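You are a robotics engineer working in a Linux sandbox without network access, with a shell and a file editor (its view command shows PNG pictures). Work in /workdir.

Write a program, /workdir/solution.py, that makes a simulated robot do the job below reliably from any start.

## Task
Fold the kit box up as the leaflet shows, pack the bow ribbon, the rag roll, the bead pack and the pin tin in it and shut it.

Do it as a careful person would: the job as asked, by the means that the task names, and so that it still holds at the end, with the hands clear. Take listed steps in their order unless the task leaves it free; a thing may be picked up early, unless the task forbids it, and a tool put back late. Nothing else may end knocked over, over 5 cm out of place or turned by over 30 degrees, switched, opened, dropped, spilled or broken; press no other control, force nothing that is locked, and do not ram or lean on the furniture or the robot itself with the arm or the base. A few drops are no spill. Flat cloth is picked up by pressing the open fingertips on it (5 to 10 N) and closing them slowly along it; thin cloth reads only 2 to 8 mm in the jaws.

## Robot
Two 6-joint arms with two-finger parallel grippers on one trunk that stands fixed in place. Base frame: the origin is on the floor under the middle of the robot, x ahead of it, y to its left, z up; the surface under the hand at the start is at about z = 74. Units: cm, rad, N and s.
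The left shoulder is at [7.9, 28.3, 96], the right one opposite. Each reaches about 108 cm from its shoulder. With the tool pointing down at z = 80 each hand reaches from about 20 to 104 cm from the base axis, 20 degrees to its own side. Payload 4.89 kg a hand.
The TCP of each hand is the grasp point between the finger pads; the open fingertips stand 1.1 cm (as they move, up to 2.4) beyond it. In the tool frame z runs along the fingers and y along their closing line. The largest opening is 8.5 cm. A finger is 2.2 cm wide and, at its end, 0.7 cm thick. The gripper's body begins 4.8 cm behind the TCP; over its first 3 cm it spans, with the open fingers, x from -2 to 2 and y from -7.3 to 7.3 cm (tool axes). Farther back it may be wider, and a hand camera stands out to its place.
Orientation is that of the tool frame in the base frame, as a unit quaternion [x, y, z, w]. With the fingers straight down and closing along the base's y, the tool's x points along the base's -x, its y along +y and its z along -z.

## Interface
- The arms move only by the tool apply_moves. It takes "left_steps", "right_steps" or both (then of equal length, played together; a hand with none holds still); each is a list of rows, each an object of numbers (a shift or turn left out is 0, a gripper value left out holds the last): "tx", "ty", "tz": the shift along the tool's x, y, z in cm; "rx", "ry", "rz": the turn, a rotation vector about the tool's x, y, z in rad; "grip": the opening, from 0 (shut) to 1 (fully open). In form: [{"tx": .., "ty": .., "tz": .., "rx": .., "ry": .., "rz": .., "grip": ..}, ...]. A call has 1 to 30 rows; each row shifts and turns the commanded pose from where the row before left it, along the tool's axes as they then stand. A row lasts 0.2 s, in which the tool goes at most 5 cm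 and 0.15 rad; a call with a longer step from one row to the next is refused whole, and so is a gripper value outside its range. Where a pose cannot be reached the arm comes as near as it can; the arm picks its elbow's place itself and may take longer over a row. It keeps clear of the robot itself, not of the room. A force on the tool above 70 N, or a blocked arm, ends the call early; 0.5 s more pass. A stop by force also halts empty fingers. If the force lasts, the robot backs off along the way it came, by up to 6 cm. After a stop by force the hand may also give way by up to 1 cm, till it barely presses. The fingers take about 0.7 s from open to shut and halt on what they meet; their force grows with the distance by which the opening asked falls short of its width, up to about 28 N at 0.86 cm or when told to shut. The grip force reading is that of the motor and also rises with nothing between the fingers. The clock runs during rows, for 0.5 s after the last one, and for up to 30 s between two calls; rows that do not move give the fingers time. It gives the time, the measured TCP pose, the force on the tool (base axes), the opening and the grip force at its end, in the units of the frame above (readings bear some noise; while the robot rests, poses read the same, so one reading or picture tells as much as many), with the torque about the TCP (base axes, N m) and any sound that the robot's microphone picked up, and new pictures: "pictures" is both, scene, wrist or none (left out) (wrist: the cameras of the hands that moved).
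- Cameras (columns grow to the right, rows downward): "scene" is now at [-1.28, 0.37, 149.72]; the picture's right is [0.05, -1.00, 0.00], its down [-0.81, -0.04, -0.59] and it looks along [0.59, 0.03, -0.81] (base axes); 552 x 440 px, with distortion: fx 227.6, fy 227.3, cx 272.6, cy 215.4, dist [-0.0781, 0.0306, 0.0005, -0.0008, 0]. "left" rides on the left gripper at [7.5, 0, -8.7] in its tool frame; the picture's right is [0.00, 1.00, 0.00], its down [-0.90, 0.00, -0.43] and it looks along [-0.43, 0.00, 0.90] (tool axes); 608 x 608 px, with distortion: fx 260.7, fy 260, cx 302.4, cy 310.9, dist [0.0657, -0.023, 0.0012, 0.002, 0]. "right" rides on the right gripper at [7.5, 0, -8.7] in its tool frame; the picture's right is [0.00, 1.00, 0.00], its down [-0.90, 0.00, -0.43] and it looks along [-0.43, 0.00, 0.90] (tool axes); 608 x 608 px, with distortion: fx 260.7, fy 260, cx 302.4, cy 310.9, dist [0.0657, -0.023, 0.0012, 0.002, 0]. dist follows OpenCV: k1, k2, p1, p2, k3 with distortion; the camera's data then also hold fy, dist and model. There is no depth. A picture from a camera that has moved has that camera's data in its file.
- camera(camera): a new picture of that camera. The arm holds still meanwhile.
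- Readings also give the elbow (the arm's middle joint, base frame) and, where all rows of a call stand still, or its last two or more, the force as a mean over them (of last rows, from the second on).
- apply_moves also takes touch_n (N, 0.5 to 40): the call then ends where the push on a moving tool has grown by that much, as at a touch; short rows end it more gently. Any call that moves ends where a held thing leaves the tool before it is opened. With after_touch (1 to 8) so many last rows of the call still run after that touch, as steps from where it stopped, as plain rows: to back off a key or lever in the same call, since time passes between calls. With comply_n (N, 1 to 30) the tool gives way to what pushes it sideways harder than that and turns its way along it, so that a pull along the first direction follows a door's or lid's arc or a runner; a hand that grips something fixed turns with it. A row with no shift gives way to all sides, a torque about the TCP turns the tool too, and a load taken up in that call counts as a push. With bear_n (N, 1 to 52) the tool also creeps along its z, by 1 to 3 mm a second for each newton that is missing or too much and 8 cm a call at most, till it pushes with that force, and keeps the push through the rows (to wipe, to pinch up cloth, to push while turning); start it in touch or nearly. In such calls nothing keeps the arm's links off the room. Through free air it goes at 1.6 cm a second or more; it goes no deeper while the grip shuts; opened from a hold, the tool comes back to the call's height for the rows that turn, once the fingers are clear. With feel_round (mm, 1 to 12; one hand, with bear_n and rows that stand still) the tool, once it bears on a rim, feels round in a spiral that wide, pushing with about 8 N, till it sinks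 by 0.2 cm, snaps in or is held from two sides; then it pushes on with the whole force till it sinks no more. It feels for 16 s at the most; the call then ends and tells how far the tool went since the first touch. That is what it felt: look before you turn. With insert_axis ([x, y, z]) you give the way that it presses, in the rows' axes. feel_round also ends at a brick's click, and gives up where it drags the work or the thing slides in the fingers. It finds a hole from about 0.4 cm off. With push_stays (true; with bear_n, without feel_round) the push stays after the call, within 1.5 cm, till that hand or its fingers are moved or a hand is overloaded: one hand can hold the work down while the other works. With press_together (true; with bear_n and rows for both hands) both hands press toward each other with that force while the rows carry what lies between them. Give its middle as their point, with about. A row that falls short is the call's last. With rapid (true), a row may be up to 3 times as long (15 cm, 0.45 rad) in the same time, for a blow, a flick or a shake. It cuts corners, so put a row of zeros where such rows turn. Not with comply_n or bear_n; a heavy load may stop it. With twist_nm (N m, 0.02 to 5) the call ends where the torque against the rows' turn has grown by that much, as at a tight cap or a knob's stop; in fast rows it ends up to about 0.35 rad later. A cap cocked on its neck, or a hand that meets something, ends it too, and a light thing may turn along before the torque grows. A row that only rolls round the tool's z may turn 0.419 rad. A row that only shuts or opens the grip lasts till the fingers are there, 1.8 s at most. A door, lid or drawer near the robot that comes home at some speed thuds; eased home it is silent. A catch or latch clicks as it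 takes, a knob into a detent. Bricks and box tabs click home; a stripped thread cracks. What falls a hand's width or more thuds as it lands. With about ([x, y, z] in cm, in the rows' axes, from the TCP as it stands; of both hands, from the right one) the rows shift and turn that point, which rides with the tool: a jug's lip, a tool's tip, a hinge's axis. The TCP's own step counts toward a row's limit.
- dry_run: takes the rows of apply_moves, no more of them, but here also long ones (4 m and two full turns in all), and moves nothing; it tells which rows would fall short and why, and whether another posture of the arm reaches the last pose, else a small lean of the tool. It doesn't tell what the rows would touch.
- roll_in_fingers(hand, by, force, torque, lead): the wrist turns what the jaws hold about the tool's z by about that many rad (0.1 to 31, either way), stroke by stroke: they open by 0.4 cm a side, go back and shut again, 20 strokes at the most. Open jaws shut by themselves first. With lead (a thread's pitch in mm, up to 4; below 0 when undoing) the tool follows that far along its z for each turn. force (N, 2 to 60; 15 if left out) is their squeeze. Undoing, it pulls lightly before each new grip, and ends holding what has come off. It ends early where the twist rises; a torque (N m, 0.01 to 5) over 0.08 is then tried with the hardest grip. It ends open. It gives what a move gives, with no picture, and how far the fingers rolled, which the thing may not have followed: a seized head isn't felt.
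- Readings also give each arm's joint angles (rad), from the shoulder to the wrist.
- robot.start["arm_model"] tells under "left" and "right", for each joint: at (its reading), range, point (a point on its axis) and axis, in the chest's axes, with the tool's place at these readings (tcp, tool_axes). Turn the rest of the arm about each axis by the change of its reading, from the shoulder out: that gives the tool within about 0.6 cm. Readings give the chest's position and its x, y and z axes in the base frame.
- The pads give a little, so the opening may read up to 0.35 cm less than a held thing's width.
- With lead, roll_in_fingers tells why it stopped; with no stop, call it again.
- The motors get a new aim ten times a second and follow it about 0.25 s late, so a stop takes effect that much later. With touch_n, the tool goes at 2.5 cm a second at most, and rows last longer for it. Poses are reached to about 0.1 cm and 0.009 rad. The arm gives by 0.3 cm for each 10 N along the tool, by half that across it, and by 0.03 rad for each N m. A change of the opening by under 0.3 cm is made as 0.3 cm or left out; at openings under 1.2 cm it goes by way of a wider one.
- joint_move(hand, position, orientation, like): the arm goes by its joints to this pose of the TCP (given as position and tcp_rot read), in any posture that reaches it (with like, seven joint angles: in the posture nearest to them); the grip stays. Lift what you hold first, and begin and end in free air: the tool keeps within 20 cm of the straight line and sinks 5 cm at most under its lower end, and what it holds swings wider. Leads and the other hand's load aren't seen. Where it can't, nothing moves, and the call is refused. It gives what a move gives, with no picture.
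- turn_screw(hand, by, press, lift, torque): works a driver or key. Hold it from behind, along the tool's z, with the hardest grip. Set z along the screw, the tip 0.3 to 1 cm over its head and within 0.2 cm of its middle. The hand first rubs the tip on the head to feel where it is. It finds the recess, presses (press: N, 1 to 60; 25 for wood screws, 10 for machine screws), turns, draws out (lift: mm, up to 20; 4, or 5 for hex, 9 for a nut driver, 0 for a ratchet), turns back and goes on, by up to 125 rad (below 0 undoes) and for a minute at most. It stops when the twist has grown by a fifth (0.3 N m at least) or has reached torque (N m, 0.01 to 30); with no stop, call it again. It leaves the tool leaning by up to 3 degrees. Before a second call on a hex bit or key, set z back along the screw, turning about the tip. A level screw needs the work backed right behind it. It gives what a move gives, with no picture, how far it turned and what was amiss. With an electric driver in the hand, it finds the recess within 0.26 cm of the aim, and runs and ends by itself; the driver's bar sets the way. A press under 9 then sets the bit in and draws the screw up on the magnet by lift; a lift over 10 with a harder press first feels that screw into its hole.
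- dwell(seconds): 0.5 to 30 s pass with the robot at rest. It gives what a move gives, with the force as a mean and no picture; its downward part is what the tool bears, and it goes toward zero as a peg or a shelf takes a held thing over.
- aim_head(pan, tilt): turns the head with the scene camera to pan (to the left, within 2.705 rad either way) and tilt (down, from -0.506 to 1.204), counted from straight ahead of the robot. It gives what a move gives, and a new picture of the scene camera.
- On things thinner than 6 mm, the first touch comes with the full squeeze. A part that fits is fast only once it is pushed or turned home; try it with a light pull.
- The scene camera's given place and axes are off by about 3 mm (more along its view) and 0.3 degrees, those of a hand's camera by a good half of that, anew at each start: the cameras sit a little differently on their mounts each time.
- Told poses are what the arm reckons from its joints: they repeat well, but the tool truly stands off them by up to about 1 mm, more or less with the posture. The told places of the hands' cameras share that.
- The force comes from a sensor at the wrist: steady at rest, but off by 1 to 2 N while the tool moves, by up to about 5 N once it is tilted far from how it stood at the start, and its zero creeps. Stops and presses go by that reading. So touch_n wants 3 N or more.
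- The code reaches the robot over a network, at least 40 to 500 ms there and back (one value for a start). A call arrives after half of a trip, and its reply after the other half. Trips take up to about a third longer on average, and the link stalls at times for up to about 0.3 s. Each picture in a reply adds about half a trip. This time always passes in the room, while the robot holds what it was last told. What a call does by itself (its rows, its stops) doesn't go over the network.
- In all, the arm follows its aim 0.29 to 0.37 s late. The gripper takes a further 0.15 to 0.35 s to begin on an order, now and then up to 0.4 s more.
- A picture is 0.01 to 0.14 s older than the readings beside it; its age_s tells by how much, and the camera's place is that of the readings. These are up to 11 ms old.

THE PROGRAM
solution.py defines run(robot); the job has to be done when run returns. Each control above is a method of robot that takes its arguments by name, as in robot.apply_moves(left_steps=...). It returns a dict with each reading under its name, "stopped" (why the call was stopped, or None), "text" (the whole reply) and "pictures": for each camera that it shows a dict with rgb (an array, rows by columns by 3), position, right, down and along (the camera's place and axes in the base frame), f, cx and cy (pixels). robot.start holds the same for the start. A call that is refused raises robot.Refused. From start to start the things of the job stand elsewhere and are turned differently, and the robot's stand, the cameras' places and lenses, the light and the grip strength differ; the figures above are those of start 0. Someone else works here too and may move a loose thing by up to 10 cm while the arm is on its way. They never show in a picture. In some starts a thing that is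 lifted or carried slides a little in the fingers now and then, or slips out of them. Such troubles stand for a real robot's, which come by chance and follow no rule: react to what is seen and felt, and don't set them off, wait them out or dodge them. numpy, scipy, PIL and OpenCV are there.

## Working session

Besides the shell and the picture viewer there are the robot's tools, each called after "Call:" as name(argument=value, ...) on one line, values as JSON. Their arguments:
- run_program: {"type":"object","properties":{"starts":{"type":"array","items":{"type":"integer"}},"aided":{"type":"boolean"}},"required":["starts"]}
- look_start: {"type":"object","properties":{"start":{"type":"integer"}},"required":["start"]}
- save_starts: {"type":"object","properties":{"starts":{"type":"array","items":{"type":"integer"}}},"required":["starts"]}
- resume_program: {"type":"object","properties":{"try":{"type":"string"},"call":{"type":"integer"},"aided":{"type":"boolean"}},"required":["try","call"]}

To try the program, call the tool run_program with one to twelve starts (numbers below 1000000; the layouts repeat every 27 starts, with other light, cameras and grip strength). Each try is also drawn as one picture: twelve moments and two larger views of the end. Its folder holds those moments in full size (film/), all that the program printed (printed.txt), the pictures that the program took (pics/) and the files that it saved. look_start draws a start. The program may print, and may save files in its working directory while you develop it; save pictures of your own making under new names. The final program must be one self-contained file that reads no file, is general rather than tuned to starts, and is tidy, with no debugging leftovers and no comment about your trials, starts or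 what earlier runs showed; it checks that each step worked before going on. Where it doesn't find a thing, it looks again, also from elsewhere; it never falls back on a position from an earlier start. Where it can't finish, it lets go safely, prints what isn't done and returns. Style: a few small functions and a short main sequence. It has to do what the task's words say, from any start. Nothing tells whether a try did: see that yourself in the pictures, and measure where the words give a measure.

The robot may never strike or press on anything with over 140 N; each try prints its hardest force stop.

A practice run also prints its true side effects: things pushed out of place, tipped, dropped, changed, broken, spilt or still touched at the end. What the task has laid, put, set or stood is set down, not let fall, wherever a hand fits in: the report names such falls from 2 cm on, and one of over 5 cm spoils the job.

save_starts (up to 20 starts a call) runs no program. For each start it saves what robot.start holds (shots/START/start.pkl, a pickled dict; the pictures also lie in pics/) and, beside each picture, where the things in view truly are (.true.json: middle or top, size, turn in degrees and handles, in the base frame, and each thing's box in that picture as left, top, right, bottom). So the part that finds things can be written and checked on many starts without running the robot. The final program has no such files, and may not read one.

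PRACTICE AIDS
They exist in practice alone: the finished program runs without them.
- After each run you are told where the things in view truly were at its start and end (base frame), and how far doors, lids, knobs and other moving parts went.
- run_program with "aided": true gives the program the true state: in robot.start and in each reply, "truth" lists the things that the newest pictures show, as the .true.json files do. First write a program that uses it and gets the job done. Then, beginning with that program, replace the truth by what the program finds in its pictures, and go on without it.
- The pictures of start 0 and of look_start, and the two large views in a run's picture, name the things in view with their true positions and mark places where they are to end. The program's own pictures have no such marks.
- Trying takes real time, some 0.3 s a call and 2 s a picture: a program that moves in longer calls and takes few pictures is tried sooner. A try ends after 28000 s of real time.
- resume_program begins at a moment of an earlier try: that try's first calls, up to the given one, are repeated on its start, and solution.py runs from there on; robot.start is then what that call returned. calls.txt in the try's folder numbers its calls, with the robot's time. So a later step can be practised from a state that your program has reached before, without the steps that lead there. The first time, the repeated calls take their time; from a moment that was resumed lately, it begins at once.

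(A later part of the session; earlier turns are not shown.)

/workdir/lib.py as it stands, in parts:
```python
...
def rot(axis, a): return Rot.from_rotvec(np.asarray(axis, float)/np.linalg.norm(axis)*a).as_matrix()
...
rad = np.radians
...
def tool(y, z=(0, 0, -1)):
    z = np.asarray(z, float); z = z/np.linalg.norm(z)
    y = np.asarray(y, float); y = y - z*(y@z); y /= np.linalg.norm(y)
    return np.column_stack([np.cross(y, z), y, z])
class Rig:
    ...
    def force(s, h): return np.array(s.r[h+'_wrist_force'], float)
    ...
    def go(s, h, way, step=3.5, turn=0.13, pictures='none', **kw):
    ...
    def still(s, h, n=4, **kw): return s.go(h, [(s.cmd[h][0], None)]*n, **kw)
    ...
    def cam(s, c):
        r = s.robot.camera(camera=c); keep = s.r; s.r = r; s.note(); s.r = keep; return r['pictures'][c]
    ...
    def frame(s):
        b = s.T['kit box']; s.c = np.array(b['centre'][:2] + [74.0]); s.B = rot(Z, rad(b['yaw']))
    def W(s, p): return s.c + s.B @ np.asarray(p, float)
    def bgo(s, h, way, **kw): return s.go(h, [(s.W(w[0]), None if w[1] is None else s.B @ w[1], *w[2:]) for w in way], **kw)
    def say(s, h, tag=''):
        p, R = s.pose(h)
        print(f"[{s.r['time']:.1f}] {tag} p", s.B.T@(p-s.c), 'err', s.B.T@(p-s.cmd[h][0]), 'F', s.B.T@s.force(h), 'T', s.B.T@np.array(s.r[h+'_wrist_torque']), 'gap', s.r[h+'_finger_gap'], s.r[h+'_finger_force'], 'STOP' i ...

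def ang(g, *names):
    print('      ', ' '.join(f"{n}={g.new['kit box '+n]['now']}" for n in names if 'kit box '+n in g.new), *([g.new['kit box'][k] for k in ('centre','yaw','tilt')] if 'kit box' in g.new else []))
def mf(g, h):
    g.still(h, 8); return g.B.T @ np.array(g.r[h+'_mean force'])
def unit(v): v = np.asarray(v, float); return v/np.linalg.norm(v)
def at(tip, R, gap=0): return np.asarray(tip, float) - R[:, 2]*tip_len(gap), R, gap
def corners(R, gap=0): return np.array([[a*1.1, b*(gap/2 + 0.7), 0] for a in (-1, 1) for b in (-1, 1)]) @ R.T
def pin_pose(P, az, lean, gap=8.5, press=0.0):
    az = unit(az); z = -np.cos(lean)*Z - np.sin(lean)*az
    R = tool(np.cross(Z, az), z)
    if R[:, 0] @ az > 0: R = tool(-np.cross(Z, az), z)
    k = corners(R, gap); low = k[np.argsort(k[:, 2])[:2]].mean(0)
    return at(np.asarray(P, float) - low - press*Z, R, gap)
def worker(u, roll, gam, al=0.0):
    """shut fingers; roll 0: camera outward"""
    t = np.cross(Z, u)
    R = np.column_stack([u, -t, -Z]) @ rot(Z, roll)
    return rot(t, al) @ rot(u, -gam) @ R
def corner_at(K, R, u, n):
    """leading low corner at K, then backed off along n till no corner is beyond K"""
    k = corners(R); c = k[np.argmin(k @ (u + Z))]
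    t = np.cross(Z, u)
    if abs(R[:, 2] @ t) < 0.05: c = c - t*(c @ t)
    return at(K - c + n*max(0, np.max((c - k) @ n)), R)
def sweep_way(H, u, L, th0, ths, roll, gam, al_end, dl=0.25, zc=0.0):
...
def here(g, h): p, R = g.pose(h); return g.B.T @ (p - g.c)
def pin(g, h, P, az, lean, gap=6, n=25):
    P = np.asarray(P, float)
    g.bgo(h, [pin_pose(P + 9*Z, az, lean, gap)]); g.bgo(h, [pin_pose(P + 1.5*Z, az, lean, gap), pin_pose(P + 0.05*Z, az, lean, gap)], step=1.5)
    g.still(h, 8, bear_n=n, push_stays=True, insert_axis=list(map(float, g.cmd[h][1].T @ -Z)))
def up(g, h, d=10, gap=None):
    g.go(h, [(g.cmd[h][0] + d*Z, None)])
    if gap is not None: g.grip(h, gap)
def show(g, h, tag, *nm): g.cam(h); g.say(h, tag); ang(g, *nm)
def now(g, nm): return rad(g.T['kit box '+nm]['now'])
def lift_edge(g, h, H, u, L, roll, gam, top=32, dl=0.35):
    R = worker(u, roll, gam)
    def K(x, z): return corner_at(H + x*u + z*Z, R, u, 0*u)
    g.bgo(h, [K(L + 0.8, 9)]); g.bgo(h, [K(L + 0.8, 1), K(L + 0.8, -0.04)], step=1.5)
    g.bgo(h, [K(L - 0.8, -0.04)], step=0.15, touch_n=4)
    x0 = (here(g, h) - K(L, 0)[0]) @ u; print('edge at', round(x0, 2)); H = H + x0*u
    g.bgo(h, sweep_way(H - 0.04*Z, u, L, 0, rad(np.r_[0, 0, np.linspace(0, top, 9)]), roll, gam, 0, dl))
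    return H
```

Call:
run_program(starts=[14], aided=true)

```text
start 14: the program ran to its end; ended at 73 s after 46 calls; force stops 0; side effects: kit is still touched; picture: runs/018_start14/film.png
truly, at the start (base frame, cm): kit box middle [69.3, -9.6, 74.1], turned -134.0 degrees; bow ribbon middle [44.9, 9.8, 76.1], turned -54.0 degrees; kit box inside top [69.4, -9.7, 74.3], turned -134.0 degrees; rag roll middle [51.8, 14.8, 76.2], turned -54.0 degrees; bead pack middle [58.5, 19.6, 76.1], turned -54.0 degrees; pin tin middle [65.2, 24.4, 76.0], turned -54.0 degrees; kit box right front ear middle [52.0, -10.7, 74.1], turned to -0.0 degrees (shut 90.0, open 0.0); kit box right side middle [60.4, -18.8, 74.1], turned to -0.0 degrees (shut 90.0, open 0.0); kit box front wall middle [60.8, -1.4, 74.1], turned to -0.0 degrees (shut 90.0, open 0.0); kit box wall top middle [58.6, 0.7, 74.1], turned to -0.0 degrees (shut 90.0, open 0.0); kit box right back ear middle [68.9, -26.9, 74.1], turned to 0.0 degrees (shut 90.0, open 0.0); goods board middle [55.1, 17.1, 74.4], turned -54.0 degrees; kit box inner wall middle [56.5, 2.7, 74.1], turned to -0.0 degrees (shut 90.0, open 0.0); kit box back wall middle [77.8, -17.8, 74.1], turned to -0.0 degrees (shut 90.0, open 0.0); kit box left front ear middle [69.7, 7.8, 74.1], turned to -0.0 degrees (shut 90.0, open 0.0); kit box left side middle [78.2, -0.3, 74.1], turned to 0.0 degrees (shut 90.0, open 0.0)
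truly, at the end (base frame, cm): kit box middle [69.3, -9.6, 74.1], turned -134.0 degrees; bow ribbon middle [44.9, 9.8, 76.1], turned -54.0 degrees; kit box inside top [69.4, -9.7, 74.3], turned -134.0 degrees; rag roll middle [51.8, 14.8, 76.2], turned -54.0 degrees; bead pack middle [58.5, 19.6, 76.1], turned -54.0 degrees; pin tin middle [65.2, 24.4, 76.0], turned -54.0 degrees; kit box left side middle [78.1, -0.4, 74.8], turned to 14.5 degrees (shut 90.0, open 0.0); kit box front wall middle [60.8, -1.4, 74.1], turned to 0.0 degrees (shut 90.0, open 0.0); kit box left back ear middle [86.6, -8.6, 74.8], turned to 0.0 degrees (shut 90.0, open 0.0); kit box right side middle [60.3, -18.8, 74.2], turned to 0.1 degrees (shut 90.0, open 0.0); kit box wall top middle [58.6, 0.7, 74.2], turned to -0.0 degrees (shut 90.0, open 0.0); kit box back wall middle [77.8, -17.8, 74.1], turned to 0.0 degrees (shut 90.0, open 0.0); kit box inner wall middle [56.5, 2.8, 74.2], turned to -0.0 degrees (shut 90.0, open 0.0); kit box left front ear middle [69.7, 7.7, 74.8], turned to 0.0 degrees (shut 90.0, open 0.0); kit box right front ear middle [51.9, -10.6, 74.2], turned to 0.0 degrees (shut 90.0, open 0.0); box leaflet middle [103.5, 10.9, 87.3], turned -40.0 degrees
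truly, parts that move: kit box right front ear turns from 90 (shut) to 0 (open) degrees: -0 at the start, -0 to -0 on the way, 0 at the end; kit box right side turns from 90 (shut) to 0 (open) degrees: -0 at the start, -0 to 0.1 on the way, 0.1 at the end; kit box front wall turns from 90 (shut) to 0 (open) degrees: -0 at the start, -0 to -0 on the way, 0 at the end; kit box wall top turns from 90 (shut) to 0 (open) degrees: -0 at the start, -0 to -0 on the way, -0 at the end; kit box right back ear turns from 90 (shut) to 0 (open) degrees: 0 at the start, 0 to 0.1 on the way, 0.1 at the end; kit box inner wall turns from 90 (shut) to 0 (open) degrees: -0 at the start, -0 to -0 on the way, -0 at the end; kit box back wall turns from 90 (shut) to 0 (open) degrees: -0 at the start, -0 to -0 on the way, 0 at the end; kit box left front ear turns from 90 (shut) to 0 (open) degrees: -0 at the start, -0 to -0 on the way, 0 at the end
left side=4.7 [69.3, -9.6, 74.1] -134.0 0
[26.4] up 12 p [-16.43   2.97   3.39] err [-0.34  0.02  0.01] F [-11.24  -0.02  -1.8 ] T [-0.06  0.23 -0.06] gap 0.0 15.2 
       left side=10.4 [69.3, -9.6, 74.1] -134.0 0
[28.5] up 18 p [-16.3    2.94   3.88] err [-0.34 -0.01 -0.05] F [-12.63   1.56  -2.3 ] T [-0.05  0.3  -0.06] gap 0.0 15.5 
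       left side=15.8 [69.3, -9.6, 74.1] -134.0 0
rest 0.7
==== 0.4 0.25 -10 -10 18
[37.4] touch p [-16.16   2.98   2.69] err [0. 0. 0.] F [-2.45  1.67  0.6 ] T [-0.11 -0.04  0.01] gap 0.0 15.1 STOP
[39.2] push p [-16.13   2.97   2.6 ] err [-0.37  0.02  0.17] F [-11.68   3.46   2.9 ] T [ 0.05  0.15 -0.04] gap 0.0 15.2 
[40.7] up 6 p [-16.09   2.98   3.08] err [-0.34  0.03  0.1 ] F [-12.58   4.53  -0.1 ] T [-0.06  0.23 -0.09] gap 0.0 15.4 
       left side=5.5 [69.3, -9.6, 74.1] -134.0 0
[42.8] up 12 p [-16.02   2.97   3.52] err [-0.34  0.02 -0.02] F [-12.67   3.19  -0.7 ] T [-0.05  0.23 -0.05] gap 0.0 15.0 
       left side=10.4 [69.3, -9.6, 74.1] -134.0 0
[45.0] up 18 p [-15.9    2.96   4.02] err [-0.35  0.01 -0.06] F [-13.66   3.21  -1.1 ] T [-0.02  0.26 -0.05] gap 0.0 15.1 
       left side=16.0 [69.3, -9.6, 74.1] -134.0 0
rest 1.7
==== 0.4 0.25 0 0 36
[55.6] touch p [-16.55   2.98   2.44] err [0. 0. 0.] F [-2.45  1.67  1.1 ] T [-0.11 -0.05  0.01] gap 0.0 15.2 STOP
[57.5] push p [-16.5    2.96   2.45] err [-0.35  0.01  0.18] F [-13.68   2.08   2.7 ] T [-0.07  0.22 -0.06] gap 0.0 15.0 
[58.9] up 6 p [-16.49   2.98   2.84] err [-0.36  0.03  0.01] F [-11.93   0.99  -0.5 ] T [-0.07  0.21 -0.08] gap 0.0 14.9 
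       left side=6.1 [69.3, -9.6, 74.1] -134.0 0
[61.0] up 12 p [-16.41   2.99   3.37] err [-0.35  0.04 -0.01] F [-10.67   0.68  -1.3 ] T [-0.07  0.23 -0.09] gap 0.0 14.9 
       left side=11.8 [69.3, -9.6, 74.1] -134.0 0
[63.2] up 18 p [-16.26   2.99   3.85] err [-0.33  0.03 -0.08] F [-13.4    2.36  -1.7 ] T [-0.02  0.24 -0.07] gap 0.0 15.1 
       left side=17.1 [69.3, -9.6, 74.1] -134.0 0
[65.4] up 24 p [-16.08   2.98   4.47] err [-0.33  0.02  0.02] F [-10.72   1.74  -1.  ] T [-0.01  0.23 -0.08] gap 0.0 15.4 
       left side=24.1 [69.3, -9.6, 74.1] -134.0 0
[67.6] up 30 p [-15.85   2.98   4.91] err [-0.34  0.03 -0.04] F [-10.16   1.45  -0.5 ] T [-0.04  0.24 -0.08] gap 0.0 15.5 
       left side=29.7 [69.3, -9.6, 74.1] -134.0 0
[69.7] up 36 p [-15.5    2.97   5.49] err [-0.29  0.01  0.07] F [-9.31  1.58  0.9 ] T [-0.07  0.22 -0.08] gap 0.0 15.3 
       left side=37.0 [69.3, -9.6, 74.1] -134.0 0
rest 14.500000000000002
```

```bash
cd /workdir && python3 - <<'E'
s=open('lib.py').read()
s=s[:s.index('def lift_edge')]+'''def lift_edge(g, h, H, u, L, roll, gam, top=36, dl=0.4, down=0.25):
    R = worker(u, roll, gam)
    def K(x, z): return corner_at(H + x*u + z*Z, R, u, 0*u)
    g.bgo(h, [K(L + 0.8, 9)]); g.bgo(h, [K(L + 0.8, 1), K(L + 0.8, 0)], step=1.5)
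    g.bgo(h, [K(L - 0.8, 0)], step=0.15, touch_n=4)
    x0 = (here(g, h) - K(L, 0)[0]) @ u; print('edge at', round(x0, 2)); H = H + x0*u
    g.bgo(h, [K(L, -down)] + [K(L - dl, -down)]*3 + [K(L*np.cos(t) + 0.15*np.sin(t) - dl, L*np.sin(t) - down) for t in np.linspace(0, rad(top), 13)[1:]])
    return H
'''
open('lib.py','w').write(s)
E
cat > exp.py <<'E'
def run(robot):
    g = Rig(robot); g.frame()
    pin(g, 'left', [0, -2, 0.3], -Y, rad(30))
    h = 'right'
    g.go(h, [(g.cmd[h][0]*[1, 1, 0] + 100*Z, None, 0)])
    for nm, u, roll, gam, goals in (('right side', X, np.pi, 0, (90, 90, 90, 140, 155, 165)), ('left side', -X, 0, rad(-15), (157,))):
        H = 10.15*u + 3*Y; L = 5.35; R = worker(u, roll, gam)
        def K(x, z): return corner_at(H + x*u + z*Z, R, u, 0*u)
        H = lift_edge(g, h, H, u, L, roll, gam); show(g, h, 'lifted', nm)
        g.bgo(h, [K(L + 0.8, 2.8)]); show(g, h, 'free', nm)
        th0 = now(g, nm)
        for i, goal in enumerate(goals):
            a = now(g, nm); al_end = rad(20)
            w = sweep_way(H, u, L, th0, np.linspace(a, rad(goal), 20), roll, gam, al_end, zc=0.2)
            if i == 0: g.bgo(h, [K(L + 0.6, 0.2)], step=1); g.bgo(h, w[:1], step=0.3)
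            g.bgo(h, w); print(mf(g, h)); show(g, h, f'at {goal}', nm)
            if i == 2: robot.dwell(seconds=25); print(mf(g, h))
            back = sweep_way(H, u, L, th0, np.linspace(rad(goal), rad(0.55*goal - 18), 12), roll, gam, al_end, dl=0, zc=0.2)
            g.bgo(h, back); g.cam(h); ang(g, nm)
        up(g, h)
        g.say('left', 'pin')
E
cat lib.py exp.py > solution.py
```

```text
(no output)
```

Call:
run_program(starts=[14], aided=true)

```text
start 14: the program ran to its end; ended at 172 s after 61 calls; force stops 0; side effects: kit is still touched; picture: runs/019_start14/film.png
truly, at the start (base frame, cm): kit box middle [69.3, -9.6, 74.1], turned -134.0 degrees; bow ribbon middle [44.9, 9.8, 76.1], turned -54.0 degrees; kit box inside top [69.4, -9.7, 74.3], turned -134.0 degrees; rag roll middle [51.8, 14.8, 76.2], turned -54.0 degrees; bead pack middle [58.5, 19.6, 76.1], turned -54.0 degrees; pin tin middle [65.2, 24.4, 76.0], turned -54.0 degrees; kit box right front ear middle [52.0, -10.7, 74.1], turned to -0.0 degrees (shut 90.0, open 0.0); kit box right side middle [60.4, -18.8, 74.1], turned to -0.0 degrees (shut 90.0, open 0.0); kit box front wall middle [60.8, -1.4, 74.1], turned to -0.0 degrees (shut 90.0, open 0.0); kit box wall top middle [58.6, 0.7, 74.1], turned to -0.0 degrees (shut 90.0, open 0.0); kit box right back ear middle [68.9, -26.9, 74.1], turned to 0.0 degrees (shut 90.0, open 0.0); goods board middle [55.1, 17.1, 74.4], turned -54.0 degrees; kit box inner wall middle [56.5, 2.7, 74.1], turned to -0.0 degrees (shut 90.0, open 0.0); kit box back wall middle [77.8, -17.8, 74.1], turned to -0.0 degrees (shut 90.0, open 0.0); kit box left front ear middle [69.7, 7.8, 74.1], turned to -0.0 degrees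 (shut 90.0, open 0.0); kit box left side middle [78.2, -0.3, 74.1], turned to 0.0 degrees (shut 90.0, open 0.0)
truly, at the end (base frame, cm): kit box middle [69.4, -9.6, 74.1], turned -134.0 degrees; bow ribbon middle [44.9, 9.8, 76.1], turned -54.0 degrees; kit box inside top [69.5, -9.7, 74.3], turned -134.0 degrees; rag roll middle [51.8, 14.8, 76.2], turned -54.0 degrees; bead pack middle [58.5, 19.6, 76.1], turned -54.0 degrees; pin tin middle [65.2, 24.4, 76.0], turned -54.0 degrees; kit box front wall middle [60.9, -1.4, 74.2], turned to 0.0 degrees (shut 90.0, open 0.0); kit box right side middle [62.5, -16.8, 76.8], turned to 93.1 degrees (shut 90.0, open 0.0); kit box wall top middle [58.7, 0.6, 74.2], turned to -0.0 degrees (shut 90.0, open 0.0); kit box left side middle [78.3, -0.3, 74.2], turned to 0.4 degrees (shut 90.0, open 0.0); kit box back wall middle [78.0, -17.7, 74.1], turned to 0.0 degrees (shut 90.0, open 0.0); kit box right front ear middle [53.2, -10.4, 76.9], turned to -36.8 degrees (shut 90.0, open 0.0); kit box inner wall middle [56.6, 2.6, 74.2], turned to -0.0 degrees (shut 90.0, open 0.0); kit box left front ear middle [69.7, 7.8, 74.2], turned to -0.0 degrees (shut 90.0, open 0.0); kit box left back ear middle [86.8, -8.4, 74.2], turned to 0.1 degrees (shut 90.0, open 0.0); kit box lid middle [86.2, -25.5, 74.2], turned to -0.0 degrees (shut 90.0, open 0.0)
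truly, parts that move: kit box right front ear turns from 90 (shut) to 0 (open) degrees: -0 at the start, -69.3 to -0 on the way, -36.8 at the end; kit box right side turns from 90 (shut) to 0 (open) degrees: -0 at the start, -0 to 158.2 on the way, 93.1 at the end; kit box front wall turns from 90 (shut) to 0 (open) degrees: -0 at the start, -0 to -0 on the way, 0 at the end; kit box wall top turns from 90 (shut) to 0 (open) degrees: -0 at the start, -0 to -0 on the way, -0 at the end; kit box right back ear turns from 90 (shut) to 0 (open) degrees: 0 at the start, -69.2 to 0.1 on the way, -36.8 at the end; kit box inner wall turns from 90 (shut) to 0 (open) degrees: -0 at the start, -0 to -0 on the way, -0 at the end; kit box back wall turns from 90 (shut) to 0 (open) degrees: -0 at the start, -0 to 0.1 on the way, 0 at the end; kit box left front ear turns from 90 (shut) to 0 (open) degrees: -0 at the start, -0 to -0 on the way, -0 at the end
 T [ 0.01 -0.11 -0.02] gap 0.0 14.9 
       right side=34.5 [69.4, -9.5, 74.1] -134.0 0
[28.1] free p [17.29  3.04  5.26] err [0.02 0.04 0.04] F [ 0.07 -0.21  0.3 ] T [-0.01  0.02  0.  ] gap 0.0 14.4 
       right side=12.9 [69.5, -9.5, 74.1] -134.0 0
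[ 4.24 -0.46  0.48]
[40.1] at 90 p [11.88  3.03  6.53] err [ 0.17  0.03 -0.02] F [ 4.1  -0.35  0.7 ] T [-0.09 -0.04  0.02] gap 0.0 15.2 
       right side=86.9 [69.5, -9.5, 74.1] -134.0 0
       right side=47.8 [69.5, -9.5, 74.1] -134.0 0
[ 3.89 -1.12  1.13]
[52.7] at 90 p [11.8   3.03  6.55] err [0.09 0.03 0.  ] F [ 4.01 -1.13  1.1 ] T [-0.08 -0.01  0.02] gap 0.0 15.1 
       right side=87.9 [69.5, -9.5, 74.1] -134.0 0
       right side=50.2 [69.5, -9.5, 74.1] -134.0 0
[ 3.26 -1.03  1.19]
[65.2] at 90 p [11.82  3.05  6.49] err [ 0.11  0.05 -0.06] F [ 3.31 -0.98  1.  ] T [-0.08 -0.03  0.02] gap 0.0 15.3 
       right side=87.5 [69.5, -9.5, 74.1] -134.0 0
[ 2.86 -0.14  0.85]
       right side=50.4 [69.5, -9.5, 74.1] -134.0 0
[2.7  0.14 4.85]
[106.6] at 140 p [8.83 3.05 5.08] err [0.13 0.05 0.22] F [2.76 0.16 4.8 ] T [-0.1   0.04  0.01] gap 0.0 15.9 
       right side=135.7 [69.5, -9.5, 74.1] -134.0 0
       right side=77.4 [69.5, -9.5, 74.1] -134.0 0
[ 8.5  -1.63 10.1 ]
[120.0] at 155 p [8.25 3.09 4.21] err [0.17 0.09 0.27] F [ 7.54 -1.48  8.9 ] T [-0.12 -0.02  0.05] gap 0.0 15.0 
       right side=149.7 [69.5, -9.5, 74.1] -134.0 0
       right side=87.2 [69.5, -9.5, 74.1] -134.0 0
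[5.4  0.8  9.04]
[133.0] at 165 p [7.95 3.09 3.66] err [0.1  0.09 0.23] F [5.39 1.04 9.  ] T [-0.11  0.    0.01] gap 0.0 15.3 
       right side=158.2 [69.5, -9.5, 74.1] -134.0 0
       right side=93.2 [69.5, -9.5, 74.1] -134.0 0
[139.6] pin p [-0.09 -1.89  2.34] err [-0.04  0.09  0.01] F [-1.28 -0.26 24.4 ] T [-0.04  0.14  0.13] gap 6.2 8.3 
edge at 0.18
[151.4] lifted p [-15.46   2.89   5.38] err [-0.01 -0.06 -0.04] F [-0.34  0.78 -0.5 ] T [-0.13 -0.04 -0.01] gap 0.0 14.3 
       left side=0.0 [69.4, -9.6, 74.1] -134.0 0
[153.4] free p [-17.61   2.9    5.24] err [-0.02 -0.05 -0.08] F [-0.06  0.78 -0.6 ] T [-0.12  0.02 -0.03] gap 0.0 14.1 
       left side=0.0 [69.4, -9.6, 74.1] -134.0 0
[ 0.24  0.72 -0.47]
[165.2] at 157 p [-7.61  2.84  4.21] err [-0.17 -0.11 -0.08] F [ 0.37  0.77 -0.6 ] T [-0.13  0.04 -0.03] gap 0.0 14.7 
       left side=0.4 [69.4, -9.6, 74.1] -134.0 0
       left side=0.4 [69.4, -9.6, 74.1] -134.0 0
[171.7] pin p [-0.05 -1.89  2.34] err [0.   0.08 0.01] F [-0.1  -1.48 24.7 ] T [-0.06 -0.05  0.  ] gap 6.25 7.7
```

```bash
cd /workdir && head -22 $(ls -d runs/* | tail -1)/printed.txt | cut -c1-180
```

```text
edge at -0.12
[26.1] lifted p [15.46  3.1   5.24] err [ 0.31  0.1  -0.08] F [ 8.61  2.75 -0.2 ] T [ 0.01 -0.11 -0.02] gap 0.0 14.9 
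       right side=34.5 [69.4, -9.5, 74.1] -134.0 0
[28.1] free p [17.29  3.04  5.26] err [0.02 0.04 0.04] F [ 0.07 -0.21  0.3 ] T [-0.01  0.02  0.  ] gap 0.0 14.4 
       right side=12.9 [69.5, -9.5, 74.1] -134.0 0
[ 4.24 -0.46  0.48]
[40.1] at 90 p [11.88  3.03  6.53] err [ 0.17  0.03 -0.02] F [ 4.1  -0.35  0.7 ] T [-0.09 -0.04  0.02] gap 0.0 15.2 
       right side=86.9 [69.5, -9.5, 74.1] -134.0 0
       right side=47.8 [69.5, -9.5, 74.1] -134.0 0
[ 3.89 -1.12  1.13]
[52.7] at 90 p [11.8   3.03  6.55] err [0.09 0.03 0.  ] F [ 4.01 -1.13  1.1 ] T [-0.08 -0.01  0.02] gap 0.0 15.1 
       right side=87.9 [69.5, -9.5, 74.1] -134.0 0
       right side=50.2 [69.5, -9.5, 74.1] -134.0 0
[ 3.26 -1.03  1.19]
[65.2] at 90 p [11.82  3.05  6.49] err [ 0.11  0.05 -0.06] F [ 3.31 -0.98  1.  ] T [-0.08 -0.03  0.02] gap 0.0 15.3 
       right side=87.5 [69.5, -9.5, 74.1] -134.0 0
[ 2.86 -0.14  0.85]
       right side=50.4 [69.5, -9.5, 74.1] -134.0 0
[2.7  0.14 4.85]
[106.6] at 140 p [8.83 3.05 5.08] err [0.13 0.05 0.22] F [2.76 0.16 4.8 ] T [-0.1   0.04  0.01] gap 0.0 15.9 
       right side=135.7 [69.5, -9.5, 74.1] -134.0 0
       right side=77.4 [69.5, -9.5, 74.1] -134.0 0
```

```bash
cd /workdir && cat > exp.py <<'E'
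def run(robot):
    g = Rig(robot); g.frame()
    pin(g, 'left', [0, -2, 0.3], -Y, rad(30))
    h = 'right'; nm = 'left side'; u = -X; L = 5.35; top = 14
    g.go(h, [(g.cmd[h][0]*[1, 1, 0] + 100*Z, None, 0)])
    for roll in (0, np.pi):
      for gam, dl, down, al, n in ((-15, .4, .25, 0, 5), (-15, .4, .25, 0, 15), (-15, .4, .45, 0, 5), (-15, .6, .45, 0, 5), (0, .4, .25, 0, 5), (-15, .4, .25, -10, 5), (-25, .4, .25, 0, 5)):
        H = 10.15*u + 3*Y
        def K(x, z):
            R = worker(u, roll, rad(gam), rad(al)); k = corners(R); c = k[np.argmin(k @ (u + Z))]
            return at(H + x*u + z*Z - c, R)
        g.bgo(h, [K(L + 0.8, 6)]); g.bgo(h, [K(L + 0.8, 1), K(L + 0.8, 0)], step=1.5)
        g.bgo(h, [K(L - 0.8, 0)], step=0.15, touch_n=4)
        x0 = (here(g, h) - K(L, 0)[0]) @ u; H = H + x0*u
        g.bgo(h, [K(L, -down)] + [K(L - dl, -down)]*3); f0 = g.B.T @ g.force(h); z0 = (here(g, h) - K(L, 0)[0])[2]
        g.bgo(h, [K(L*np.cos(t) + 0.15*np.sin(t) - dl, L*np.sin(t) - down) for t in np.linspace(0, np.arcsin(0.2 + down/L), n + 1)[1:]]); g.cam(h)
        print(round(roll), gam, dl, down, al, n, 'x0 %.2f z0 %.2f' % (x0, z0), f0, '->', g.B.T @ g.force(h), 'z %.2f edge %.2f' % ((here(g, h) - K(L, 0)[0])[2], L*np.sin(now(g, nm))))
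        g.bgo(h, [K(L + 1, 3)]); g.cam(h); g.frame()
E
cat lib.py exp.py > solution.py
```

```text
(no output)
```

Call:
run_program(starts=[14], aided=true)

```text
start 14: the program ran to its end; ended at 196 s after 119 calls; force stops 0; side effects: kit is still touched; picture: runs/020_start14/film.png
truly, at the start (base frame, cm): kit box middle [69.3, -9.6, 74.1], turned -134.0 degrees; bow ribbon middle [44.9, 9.8, 76.1], turned -54.0 degrees; kit box inside top [69.4, -9.7, 74.3], turned -134.0 degrees; rag roll middle [51.8, 14.8, 76.2], turned -54.0 degrees; bead pack middle [58.5, 19.6, 76.1], turned -54.0 degrees; pin tin middle [65.2, 24.4, 76.0], turned -54.0 degrees; kit box right front ear middle [52.0, -10.7, 74.1], turned to -0.0 degrees (shut 90.0, open 0.0); kit box right side middle [60.4, -18.8, 74.1], turned to -0.0 degrees (shut 90.0, open 0.0); kit box front wall middle [60.8, -1.4, 74.1], turned to -0.0 degrees (shut 90.0, open 0.0); kit box wall top middle [58.6, 0.7, 74.1], turned to -0.0 degrees (shut 90.0, open 0.0); kit box right back ear middle [68.9, -26.9, 74.1], turned to 0.0 degrees (shut 90.0, open 0.0); goods board middle [55.1, 17.1, 74.4], turned -54.0 degrees; kit box inner wall middle [56.5, 2.7, 74.1], turned to -0.0 degrees (shut 90.0, open 0.0); kit box back wall middle [77.8, -17.8, 74.1], turned to -0.0 degrees (shut 90.0, open 0.0); kit box left front ear middle [69.7, 7.8, 74.1], turned to -0.0 degrees (shut 90.0, open 0.0); kit box left side middle [78.2, -0.3, 74.1], turned to 0.0 degrees (shut 90.0, open 0.0)
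truly, at the end (base frame, cm): kit box middle [68.1, -9.3, 74.1], turned -137.0 degrees; bow ribbon middle [44.9, 9.8, 76.1], turned -54.0 degrees; kit box inside top [68.2, -9.4, 74.3], turned -137.0 degrees; rag roll middle [51.8, 14.8, 76.2], turned -54.0 degrees; bead pack middle [58.5, 19.6, 76.1], turned -54.0 degrees; pin tin middle [65.2, 24.4, 76.0], turned -54.0 degrees; kit box left back ear middle [85.5, -9.0, 74.2], turned to 0.0 degrees (shut 90.0, open 0.0); kit box left side middle [77.4, -0.5, 74.2], turned to 0.7 degrees (shut 90.0, open 0.0); kit box front wall middle [59.9, -0.7, 74.2], turned to 0.0 degrees (shut 90.0, open 0.0); kit box back wall middle [76.2, -17.9, 74.1], turned to 0.0 degrees (shut 90.0, open 0.0); kit box right side middle [58.8, -18.1, 74.2], turned to 0.1 degrees (shut 90.0, open 0.0); kit box wall top middle [57.9, 1.4, 74.2], turned to -0.0 degrees (shut 90.0, open 0.0); kit box left front ear middle [69.3, 8.0, 74.2], turned to 0.1 degrees (shut 90.0, open 0.0); kit box inner wall middle [55.9, 3.6, 74.2], turned to -0.0 degrees (shut 90.0, open 0.0); kit box right front ear middle [50.7, -9.6, 74.2], turned to 0.1 degrees (shut 90.0, open 0.0); kit box right back ear middle [66.9, -26.7, 74.2], turned to 0.0 degrees (shut 90.0, open 0.0)
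truly, parts that move: kit box right front ear turns from 90 (shut) to 0 (open) degrees: -0 at the start, -0 to 0.2 on the way, 0.1 at the end; kit box right side turns from 90 (shut) to 0 (open) degrees: -0 at the start, -0 to 0.2 on the way, 0.1 at the end; kit box front wall turns from 90 (shut) to 0 (open) degrees: -0 at the start, -0 to 0.2 on the way, 0 at the end; kit box wall top turns from 90 (shut) to 0 (open) degrees: -0 at the start, -0 to -0 on the way, -0 at the end; kit box right back ear turns from 90 (shut) to 0 (open) degrees: 0 at the start, 0 to 0.1 on the way, 0 at the end; kit box inner wall turns from 90 (shut) to 0 (open) degrees: -0 at the start, -0 to -0 on the way, -0 at the end; kit box back wall turns from 90 (shut) to 0 (open) degrees: -0 at the start, -0 to -0 on the way, 0 at the end; kit box left front ear turns from 90 (shut) to 0 (open) degrees: -0 at the start, -0 to 0.2 on the way, 0.1 at the end
as the arm can: row 1 (row 1: joint 6 at its end (1 is at the shoulder); short by 0.2 cm and 0.122 rad)
3 -15 0.4 0.25 0 15 x0 0.61 z0 3.38 [-0.58  0.98 -0.5 ] -> [-0.3   0.98 -0.8 ] z 3.58 edge 0.07
3 -15 0.4 0.45 0 5 x0 1.46 z0 2.66 [-0.51  1.05 -0.6 ] -> [-0.3  0.7 -0.4] z 3.75 edge 0.07
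3 -15 0.6 0.45 0 5 x0 1.58 z0 2.58 [-0.65  0.91  0.  ] -> [-0.37  0.77 -0.2 ] z 3.64 edge 0.07
3 0 0.4 0.25 0 5 x0 1.59 z0 2.55 [-0.42  1.75 -0.3 ] -> [-0.55  1.61 -0.4 ] z 3.55 edge 0.07
   ! right hand out of reach, approached as far as the arm can: row 2 (row 2: joint 3 at its end (1 is at the shoulder); short by 0.8 cm and 0.052 rad)
   ! right hand out of reach, approached as far as the arm can: row 2 (row 2: joint 6 at its end (1 is at the shoulder); short by 0.4 cm and 0.14 rad)
   ! right hand out of reach, approached as far as the arm can: row 1 (row 1: joint 6 at its end (1 is at the shoulder); short by 0.2 cm and 0.052 rad)
   ! right hand out of reach, approached as far as the arm can: row 1 (row 1: joint 6 at its end (1 is at the shoulder); short by 0.3 cm and 0.122 rad)
   ! right hand out of reach, approached as far as the arm can: row 1 (row 1: joint 6 at its end (1 is at the shoulder); short by 0.3 cm and 0.122 rad)
3 -15 0.4 0.25 -10 5 x0 -0.75 z0 5.85 [-0.4   1.33 -0.4 ] -> [-0.55  1.47 -0.5 ] z 5.86 edge 0.07
   ! right hand out of reach, approached as far as the arm can: row 1 (row 1: joint 6 at its end (1 is at the shoulder); short by 0.2 cm and 0.122 rad)
   ! right hand out of reach, approached as far as the arm can: row 1 (row 1: joint 6 at its end (1 is at the shoulder); short by 0.2 cm and 0.122 rad)
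   ! right hand out of reach, approached as far as the arm can: row 1 (row 1: joint 6 at its end (1 is at the shoulder); short by 0.3 cm and 0.122 rad)
   ! right hand out of reach, approached as far as the arm can: row 1 (row 1: joint 6 at its end (1 is at the shoulder); short by 0.2 cm and 0.052 rad)
   ! right hand out of reach, approached as far as the arm can: row 1 (row 1: joint 6 at its end (1 is at the shoulder); short by 0.3 cm and 0.122 rad)
   ! right hand out of reach, approached as far as the arm can: row 1 (row 1: joint 6 at its end (1 is at the shoulder); short by 0.3 cm and 0.122 rad)
3 -25 0.4 0.25 0 5 x0 -1.44 z0 5.96 [-0.41  1.61 -0.2 ] -> [-0.55  1.47 -0.4 ] z 5.98 edge 0.07
   ! right hand out of reach, approached as far as the arm can: row 1 (row 1: joint 3, 6 at its end (1 is at the shoulder); short by 0.2 cm and 0.122 rad)
```

```bash
cd /workdir && grep -v '!' $(ls -d runs/* | tail -1)/printed.txt | head -8 | cut -c1-180
```

```text
0 -15 0.4 0.25 0 5 x0 0.12 z0 -0.08 [-13.13   1.5    1.  ] -> [-12.9    2.42  -2.1 ] z 1.04 edge 1.17
0 -15 0.4 0.25 0 15 x0 -0.00 z0 -0.06 [-12.45  -0.21   2.8 ] -> [-13.5    0.73  -1.9 ] z 0.99 edge 1.08
0 -15 0.4 0.45 0 5 x0 -0.13 z0 -0.08 [-12.75   2.84   7.2 ] -> [-14.43   3.72  -1.5 ] z 1.07 edge 1.17
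0 -15 0.6 0.45 0 5 x0 -0.10 z0 -0.07 [-17.72   1.94   4.  ] -> [-15.01   2.88  -1.4 ] z 1.07 edge 1.17
0 0 0.4 0.25 0 5 x0 -0.10 z0 0.01 [-6.01 -0.64  3.7 ] -> [-0.21  0.35 -0.5 ] z 0.99 edge 0.04
0 -15 0.4 0.25 -10 5 x0 0.03 z0 -0.08 [-8.65  1.4   2.4 ] -> [-0.23  1.06 -0.5 ] z 1.06 edge 0.07
0 -25 0.4 0.25 0 5 x0 -0.12 z0 -0.12 [-8.82  2.82  2.4 ] -> [-0.3   0.98 -0.8 ] z 1.05 edge 0.07
3 -15 0.4 0.25 0 5 x0 0.84 z0 3.35 [-0.59  1.12 -0.7 ] -> [-0.09  1.34 -0.2 ] z 3.34 edge 0.07
```

```bash
cd /workdir && cat >> lib.py <<'E'
SIDE = {'left': 1, 'right': -1}
def wrist_frame(h, p, z):
    s = SIDE[h]; w = p - 24.2*z - [6, 42*s, 96]
    a = np.arctan2(w[1], w[0]) + np.arcsin(np.clip(13.4*s/np.hypot(*w[:2]), -1, 1))
    n = np.array([-np.sin(a), np.cos(a), 0]); e = unit(np.cross(z, n))
    return w, n, e
def roll_of(h, p, R):
    e = wrist_frame(h, p, R[:, 2])[2]
    return np.arctan2(np.cross(-e, R[:, 0]) @ R[:, 2], -e @ R[:, 0])
def stretch(h, p, R):
    w, n, e = wrist_frame(h, p, R[:, 2]); v = w - 10*e
    return np.linalg.norm(v - n*(v @ n))
def travel(g, h, p1, R1, gap=None):
    p0, R0 = g.cmd[h]; f0, f1 = roll_of(h, p0, R0), roll_of(h, p1, R1)
    if abs(f1) > 3.0 or not 15 < stretch(h, p1, R1) < 81: print('   !! bad pose', h, f1, stretch(h, p1, R1))
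    n = int(max(2, np.linalg.norm(p1 - p0)/3.4, (abs(f1 - f0) + np.arccos(np.clip(R0[:, 2] @ R1[:, 2], -1, 1)))/0.1)); way = []
    for t in np.linspace(0, 1, n + 1)[1:]:
        p = p0 + t*(p1 - p0); z = unit(R0[:, 2] + t*(R1[:, 2] - R0[:, 2]))
        x = rot(z, f0 + t*(f1 - f0)) @ -wrist_frame(h, p, z)[2]
        way.append((p, np.column_stack([x, np.cross(z, x), z]), gap))
    g.go(h, way, step=4.8, turn=0.148)
def btravel(g, h, w): travel(g, h, g.W(w[0]), g.B @ w[1], w[2])
def pin(g, h, P, az, lean, gap=8, n=40):
    P = np.asarray(P, float)
    btravel(g, h, pin_pose(P + 10*Z, az, lean, gap)); g.bgo(h, [pin_pose(P + 1.5*Z, az, lean, gap), pin_pose(P + 0.05*Z, az, lean, gap)], step=1.5)
    g.still(h, 8, bear_n=n, push_stays=True, insert_axis=list(map(float, g.cmd[h][1].T @ -Z)))
def lift_edge(g, h, H, u, L, roll, gam, top=36, down=0.25, push=16):
    R = worker(u, roll, gam)
    def K(x, z): return corner_at(H + x*u + z*Z, R, u, 0*u)
    btravel(g, h, K(L + 0.8, 10)); g.bgo(h, [K(L + 0.8, 1), K(L + 0.8, 0.1)], step=1.5); f0 = mf(g, h)
    dl = 0.2
    for _ in range(5):
        g.bgo(h, [K(L - dl, -down)]*2, step=0.4); f = (g.B.T @ g.force(h) - f0) @ u
        if f > push - 2: break
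        dl += min(0.45, (push - f)/30)
    x0 = (here(g, h) - K(L, 0)[0]) @ u + 0.05
    g.bgo(h, [K(L*np.cos(t) + 0.15*np.sin(t) - dl, L*np.sin(t) - down) for t in np.linspace(0, rad(top), 13)[1:]])
    print('edge at %.2f dl %.2f f %.1f -> %.1f' % (x0, dl, f, (g.B.T @ g.force(h) - f0) @ u))
    g.bgo(h, [K(L + 0.8, L*np.sin(rad(top)))])
    return H + x0*u
def fold(g, h, nm, H, u, L, roll, gam, goal, al_end=rad(20)):
    H = lift_edge(g, h, H, u, L, roll, gam); show(g, h, 'free', nm); th0 = now(g, nm)
    w = sweep_way(H, u, L, th0, np.linspace(th0, rad(goal), 24), roll, gam, al_end, zc=0.2)
    g.bgo(h, [corner_at(H + (L + 0.6)*u + 0.2*Z, w[0][1], u, 0*u)], step=1); g.bgo(h, w[:1], step=0.3)
    g.bgo(h, w); show(g, h, 'over', nm)
    g.bgo(h, sweep_way(H, u, L, th0, np.linspace(rad(goal), rad(0.55*goal - 10), 10), roll, gam, al_end, dl=0, zc=0.2)); up(g, h, 8); show(g, h, 'rest', nm)
def ear(g, h, nm, sx, sy, R, a0, a1, r=4.3, z=1.0):
    """hinge at the corner; angle 0: straight on along the wall"""
    C = np.array([10.15*sx, 8.82*sy, 0])
    def pose(a, off=0.15, z=z):
        d = np.cos(a)*sy*Y - np.sin(a)*sx*X; n = np.cos(a)*sx*X + np.sin(a)*sy*Y
        k = corners(R); return at(C + r*d + n*(off - np.min(k @ n)) + (z - k[:, 2].min())*Z, R)
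    btravel(g, h, pose(a0, 1.2, 10)); g.bgo(h, [pose(a0, 1.2)], step=2)
    g.bgo(h, [pose(a) for a in np.linspace(a0, a1, 24)]); show(g, h, 'over', nm)
    g.bgo(h, [pose(a) for a in np.linspace(a1, rad(70), 10)] + [pose(rad(70), z=10)]); show(g, h, 'rest', nm, nm.split()[0] + ' side')
E
cat > exp.py <<'E'
def run(robot):
    g = Rig(robot); g.frame()
    pin(g, 'left', [0, -1, 0.3], -Y, rad(30), gap=7)
    h = 'right'
    fold(g, h, 'right side', 10.15*X + Y, X, 5.35, np.pi, rad(20), 160)
    fold(g, h, 'left side', -10.15*X + Y, -X, 5.35, 0, rad(-20), 160)
    g.frame()
    for sx, nm in ((-1, 'left back ear'), (1, 'right back ear')):
        ear(g, h, nm, sx, 1, rot(X, rad(-10)) @ tool(Y), now(g, nm), rad(150))
    up(g, 'left', 12); up(g, h, 5)
E
cat lib.py exp.py > solution.py
```

```text
(no output)
```

Call:
run_program(starts=[14], aided=true)

```text
start 14: the program ran to its end; ended at 124 s after 51 calls; force stops 8, the hardest at 94 N; side effects: kit board was pushed out of place; picture: runs/021_start14/film.png
truly, at the start (base frame, cm): kit box middle [69.3, -9.6, 74.1], turned -134.0 degrees; bow ribbon middle [44.9, 9.8, 76.1], turned -54.0 degrees; kit box inside top [69.4, -9.7, 74.3], turned -134.0 degrees; rag roll middle [51.8, 14.8, 76.2], turned -54.0 degrees; bead pack middle [58.5, 19.6, 76.1], turned -54.0 degrees; pin tin middle [65.2, 24.4, 76.0], turned -54.0 degrees; kit box right front ear middle [52.0, -10.7, 74.1], turned to -0.0 degrees (shut 90.0, open 0.0); kit box right side middle [60.4, -18.8, 74.1], turned to -0.0 degrees (shut 90.0, open 0.0); kit box front wall middle [60.8, -1.4, 74.1], turned to -0.0 degrees (shut 90.0, open 0.0); kit box wall top middle [58.6, 0.7, 74.1], turned to -0.0 degrees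 (shut 90.0, open 0.0); kit box right back ear middle [68.9, -26.9, 74.1], turned to 0.0 degrees (shut 90.0, open 0.0); goods board middle [55.1, 17.1, 74.4], turned -54.0 degrees; kit box inner wall middle [56.5, 2.7, 74.1], turned to -0.0 degrees (shut 90.0, open 0.0); kit box back wall middle [77.8, -17.8, 74.1], turned to -0.0 degrees (shut 90.0, open 0.0); kit box left front ear middle [69.7, 7.8, 74.1], turned to -0.0 degrees (shut 90.0, open 0.0); kit box left side middle [78.2, -0.3, 74.1], turned to 0.0 degrees (shut 90.0, open 0.0)
truly, at the end (base frame, cm): kit box middle [71.4, 1.8, 74.2], turned -122.0 degrees; bow ribbon middle [44.3, 12.1, 76.1], turned -40.0 degrees; kit box inside top [71.6, 1.7, 74.3], turned -122.0 degrees; rag roll middle [49.8, 18.6, 76.2], turned -40.0 degrees; bead pack middle [55.0, 24.9, 76.1], turned -41.0 degrees; pin tin middle [60.5, 31.1, 76.0], turned -41.0 degrees; kit box right back ear middle [75.7, -13.7, 76.7], turned to -6.9 degrees (shut 90.0, open 0.0); kit box right lid wing middle [85.2, -20.6, 74.2], turned to 0.0 degrees (shut 90.0, open 0.0); kit box back wall middle [81.5, -4.5, 74.1], turned to 0.1 degrees (shut 90.0, open 0.0); kit box right side middle [65.9, -7.3, 76.8], turned to 80.0 degrees (shut 90.0, open 0.0); kit box left back ear middle [88.2, 6.5, 74.2], turned to 1.3 degrees (shut 90.0, open 0.0); kit box left side middle [78.2, 12.7, 74.2], turned to 0.4 degrees (shut 90.0, open 0.0); kit box lid middle [91.1, -10.4, 74.1], turned to 0.0 degrees (shut 90.0, open 0.0); kit box front wall middle [61.4, 8.0, 74.2], turned to -0.2 degrees (shut 90.0, open 0.0); kit box left lid wing middle [97.6, -0.5, 74.2], turned to 0.2 degrees (shut 90.0, open 0.0); kit box left front ear middle [68.2,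 18.8, 74.2], turned to 0.5 degrees (shut 90.0, open 0.0)
truly, parts that move: kit box right front ear turns from 90 (shut) to 0 (open) degrees: -0 at the start, -32.6 to -0 on the way, -17.5 at the end; kit box right side turns from 90 (shut) to 0 (open) degrees: -0 at the start, -0 to 148.5 on the way, 80 at the end; kit box front wall turns from 90 (shut) to 0 (open) degrees: -0 at the start, -0.2 to 0.4 on the way, -0.2 at the end; kit box wall top turns from 90 (shut) to 0 (open) degrees: -0 at the start, -0.1 to 0.1 on the way, 0.1 at the end; kit box right back ear turns from 90 (shut) to 0 (open) degrees: 0 at the start, -32.6 to 1.3 on the way, -6.9 at the end; kit box inner wall turns from 90 (shut) to 0 (open) degrees: -0 at the start, -0 to -0 on the way, -0 at the end; kit box back wall turns from 90 (shut) to 0 (open) degrees: -0 at the start, -0 to 0.1 on the way, 0.1 at the end; kit box left front ear turns from 90 (shut) to 0 (open) degrees: -0 at the start, -0 to 0.5 on the way, 0.5 at the end
eadings are from after the stop) (hand on the other arm); the commanded pose is now the measured one
[89.2] over p [-12.7    1.48   5.59] err [0. 0. 0.] F [ 0.76  2.96 -1.7 ] T [-0.11 -0.01  0.02] gap 0.0 19.8 STOP
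       left side=0.4 [72.6, -5.2, 74.1] -129.0 0
   ! stops so far: 7, the hardest at 94 N | stopped in row 5 (left hand): the force on the tool passed its limit at 78 N (the readings are from after the stop) (hand on the other arm); the commanded pose is now the measured one
   ! stops so far: 8, the hardest at 94 N | stopped in row 3 (right hand): the force on the tool passed its limit at 79 N (the readings are from after the stop) (hand on the other arm); the commanded pose is now the measured one
[93.5] rest p [-5.45  1.34  7.61] err [0. 0. 0.] F [ 0.43  4.31 -2.1 ] T [-0.29 -0.02 -0.1 ] gap 0.0 20.2 STOP
       left side=0.4 [72.6, -5.2, 74.1] -129.0 0
   !! bad pose right 2.482996959047778 85.51894176975944
   ! right hand out of reach, approached as far as the arm can: row 3 (row 3: joint 3 at its end (1 is at the shoulder); short by 2.8 cm and 0.087 rad) | stops so far: 8, the hardest at 94 N
   ! right hand out of reach, approached as far as the arm can: row 2 (row 2: joint 3 at its end (1 is at the shoulder); short by 2.0 cm and 0.035 rad) | stops so far: 8, the hardest at 94 N
   ! right hand out of reach, approached as far as the arm can: row 1 (row 1: joint 3 at its end (1 is at the shoulder); short by 1.3 cm and 0.035 rad) | stops so far: 8, the hardest at 94 N
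[99.1] over p [-6.4   8.17  7.4 ] err [0. 0. 0.] F [ 0.56  0.58 -0.3 ] T [-0.08  0.1  -0.04] gap 0.0 19.9 
       left back ear=0.4 [72.6, -5.2, 74.1] -129.0 0
   ! stops so far: 8, the hardest at 94 N
[104.6] rest p [-6.49 11.76 12.5 ] err [ 0.03 -0.06 -0.01] F [ 0.01  0.78 -0.4 ] T [-0.11  0.01 -0.02] gap 0.0 19.4 
       left back ear=0.4 left side=0.4 [72.6, -5.2, 74.1] -129.0 0
   ! stops so far: 8, the hardest at 94 N
   ! stops so far: 8, the hardest at 94 N
   ! stops so far: 8, the hardest at 94 N
[115.5] over p [6.68 6.29 3.74] err [-0.06  0.05  0.23] F [0.47 4.5  3.5 ] T [-0.18  0.07 -0.07] gap 0.0 20.3 
       right back ear=1.3 [70.6, 2.5, 74.1] -127.0 0
   ! stops so far: 8, the hardest at 94 N
[119.9] rest p [ 6.53 11.76 12.51] err [ 0.01 -0.06  0.  ] F [-0.11  0.94 -0.7 ] T [-0.13  0.01 -0.02] gap 0.0 19.8 
       right back ear=-6.9 right side=80.0 [71.4, 1.8, 74.2] -122.0 0
   ! stops so far: 8, the hardest at 94 N
   ! stops so far: 8, the hardest at 94 N
```

```bash
cd /workdir && head -16 $(ls -d runs/* | tail -1)/printed.txt | cut -c1-260
```

```text
edge at -0.08 dl 0.62 f 15.3 -> 12.2
[36.8] free p [17.35  1.12  5.73] err [-0.05 -0.05  0.07] F [-0.69  0.72 -0.3 ] T [-0.11 -0.08  0.  ] gap 0.0 20.3 
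       right side=13.0 [69.4, -9.5, 74.1] -134.0 0
[46.9] over p [8.22 1.22 4.43] err [0.21 0.05 0.74] F [ 8.58 -2.55 17.8 ] T [-0.26  0.08  0.13] gap 0.0 20.4 
       right side=148.5 [69.4, -9.5, 74.1] -134.0 0
[52.4] rest p [12.57  1.2  14.79] err [-0.04  0.02  0.07] F [-0.41  0.57  0.  ] T [-0.08 -0.05 -0.03] gap 0.0 20.2 
       right side=134.8 [69.4, -9.5, 74.1] -134.0 0
   !! bad pose right 2.6000170864649137 81.25401270743728
   ! stops so far: 1, the hardest at 70 N | stopped in row 7 (right hand): the force on the tool passed its limit at 70 N (the readings are from after the stop) (hand on the other arm); the commanded pose is now the measured one
   ! stops so far: 2, the hardest at 84 N | stopped in row 7 (right hand): the force on the tool passed its limit at 84 N (the readings are from after the stop) (hand on the other arm); the commanded pose is now the measured one
   ! stops so far: 2, the hardest at 84 N
   ! stops so far: 3, the hardest at 84 N | stopped in row 14 (right hand): the force on the tool passed its limit at 77 N (the readings are from after the stop) (hand on the other arm); the commanded pose is now the measured one
   ! stops so far: 4, the hardest at 84 N | stopped in row 23 (right hand): the force on the tool passed its limit at 76 N (the readings are from after the stop) (hand on the other arm); the commanded pose is now the measured one
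   ! stops so far: 4, the hardest at 84 N
   ! stops so far: 4, the hardest at 84 N
   ! stops so far: 4, the hardest at 84 N
```

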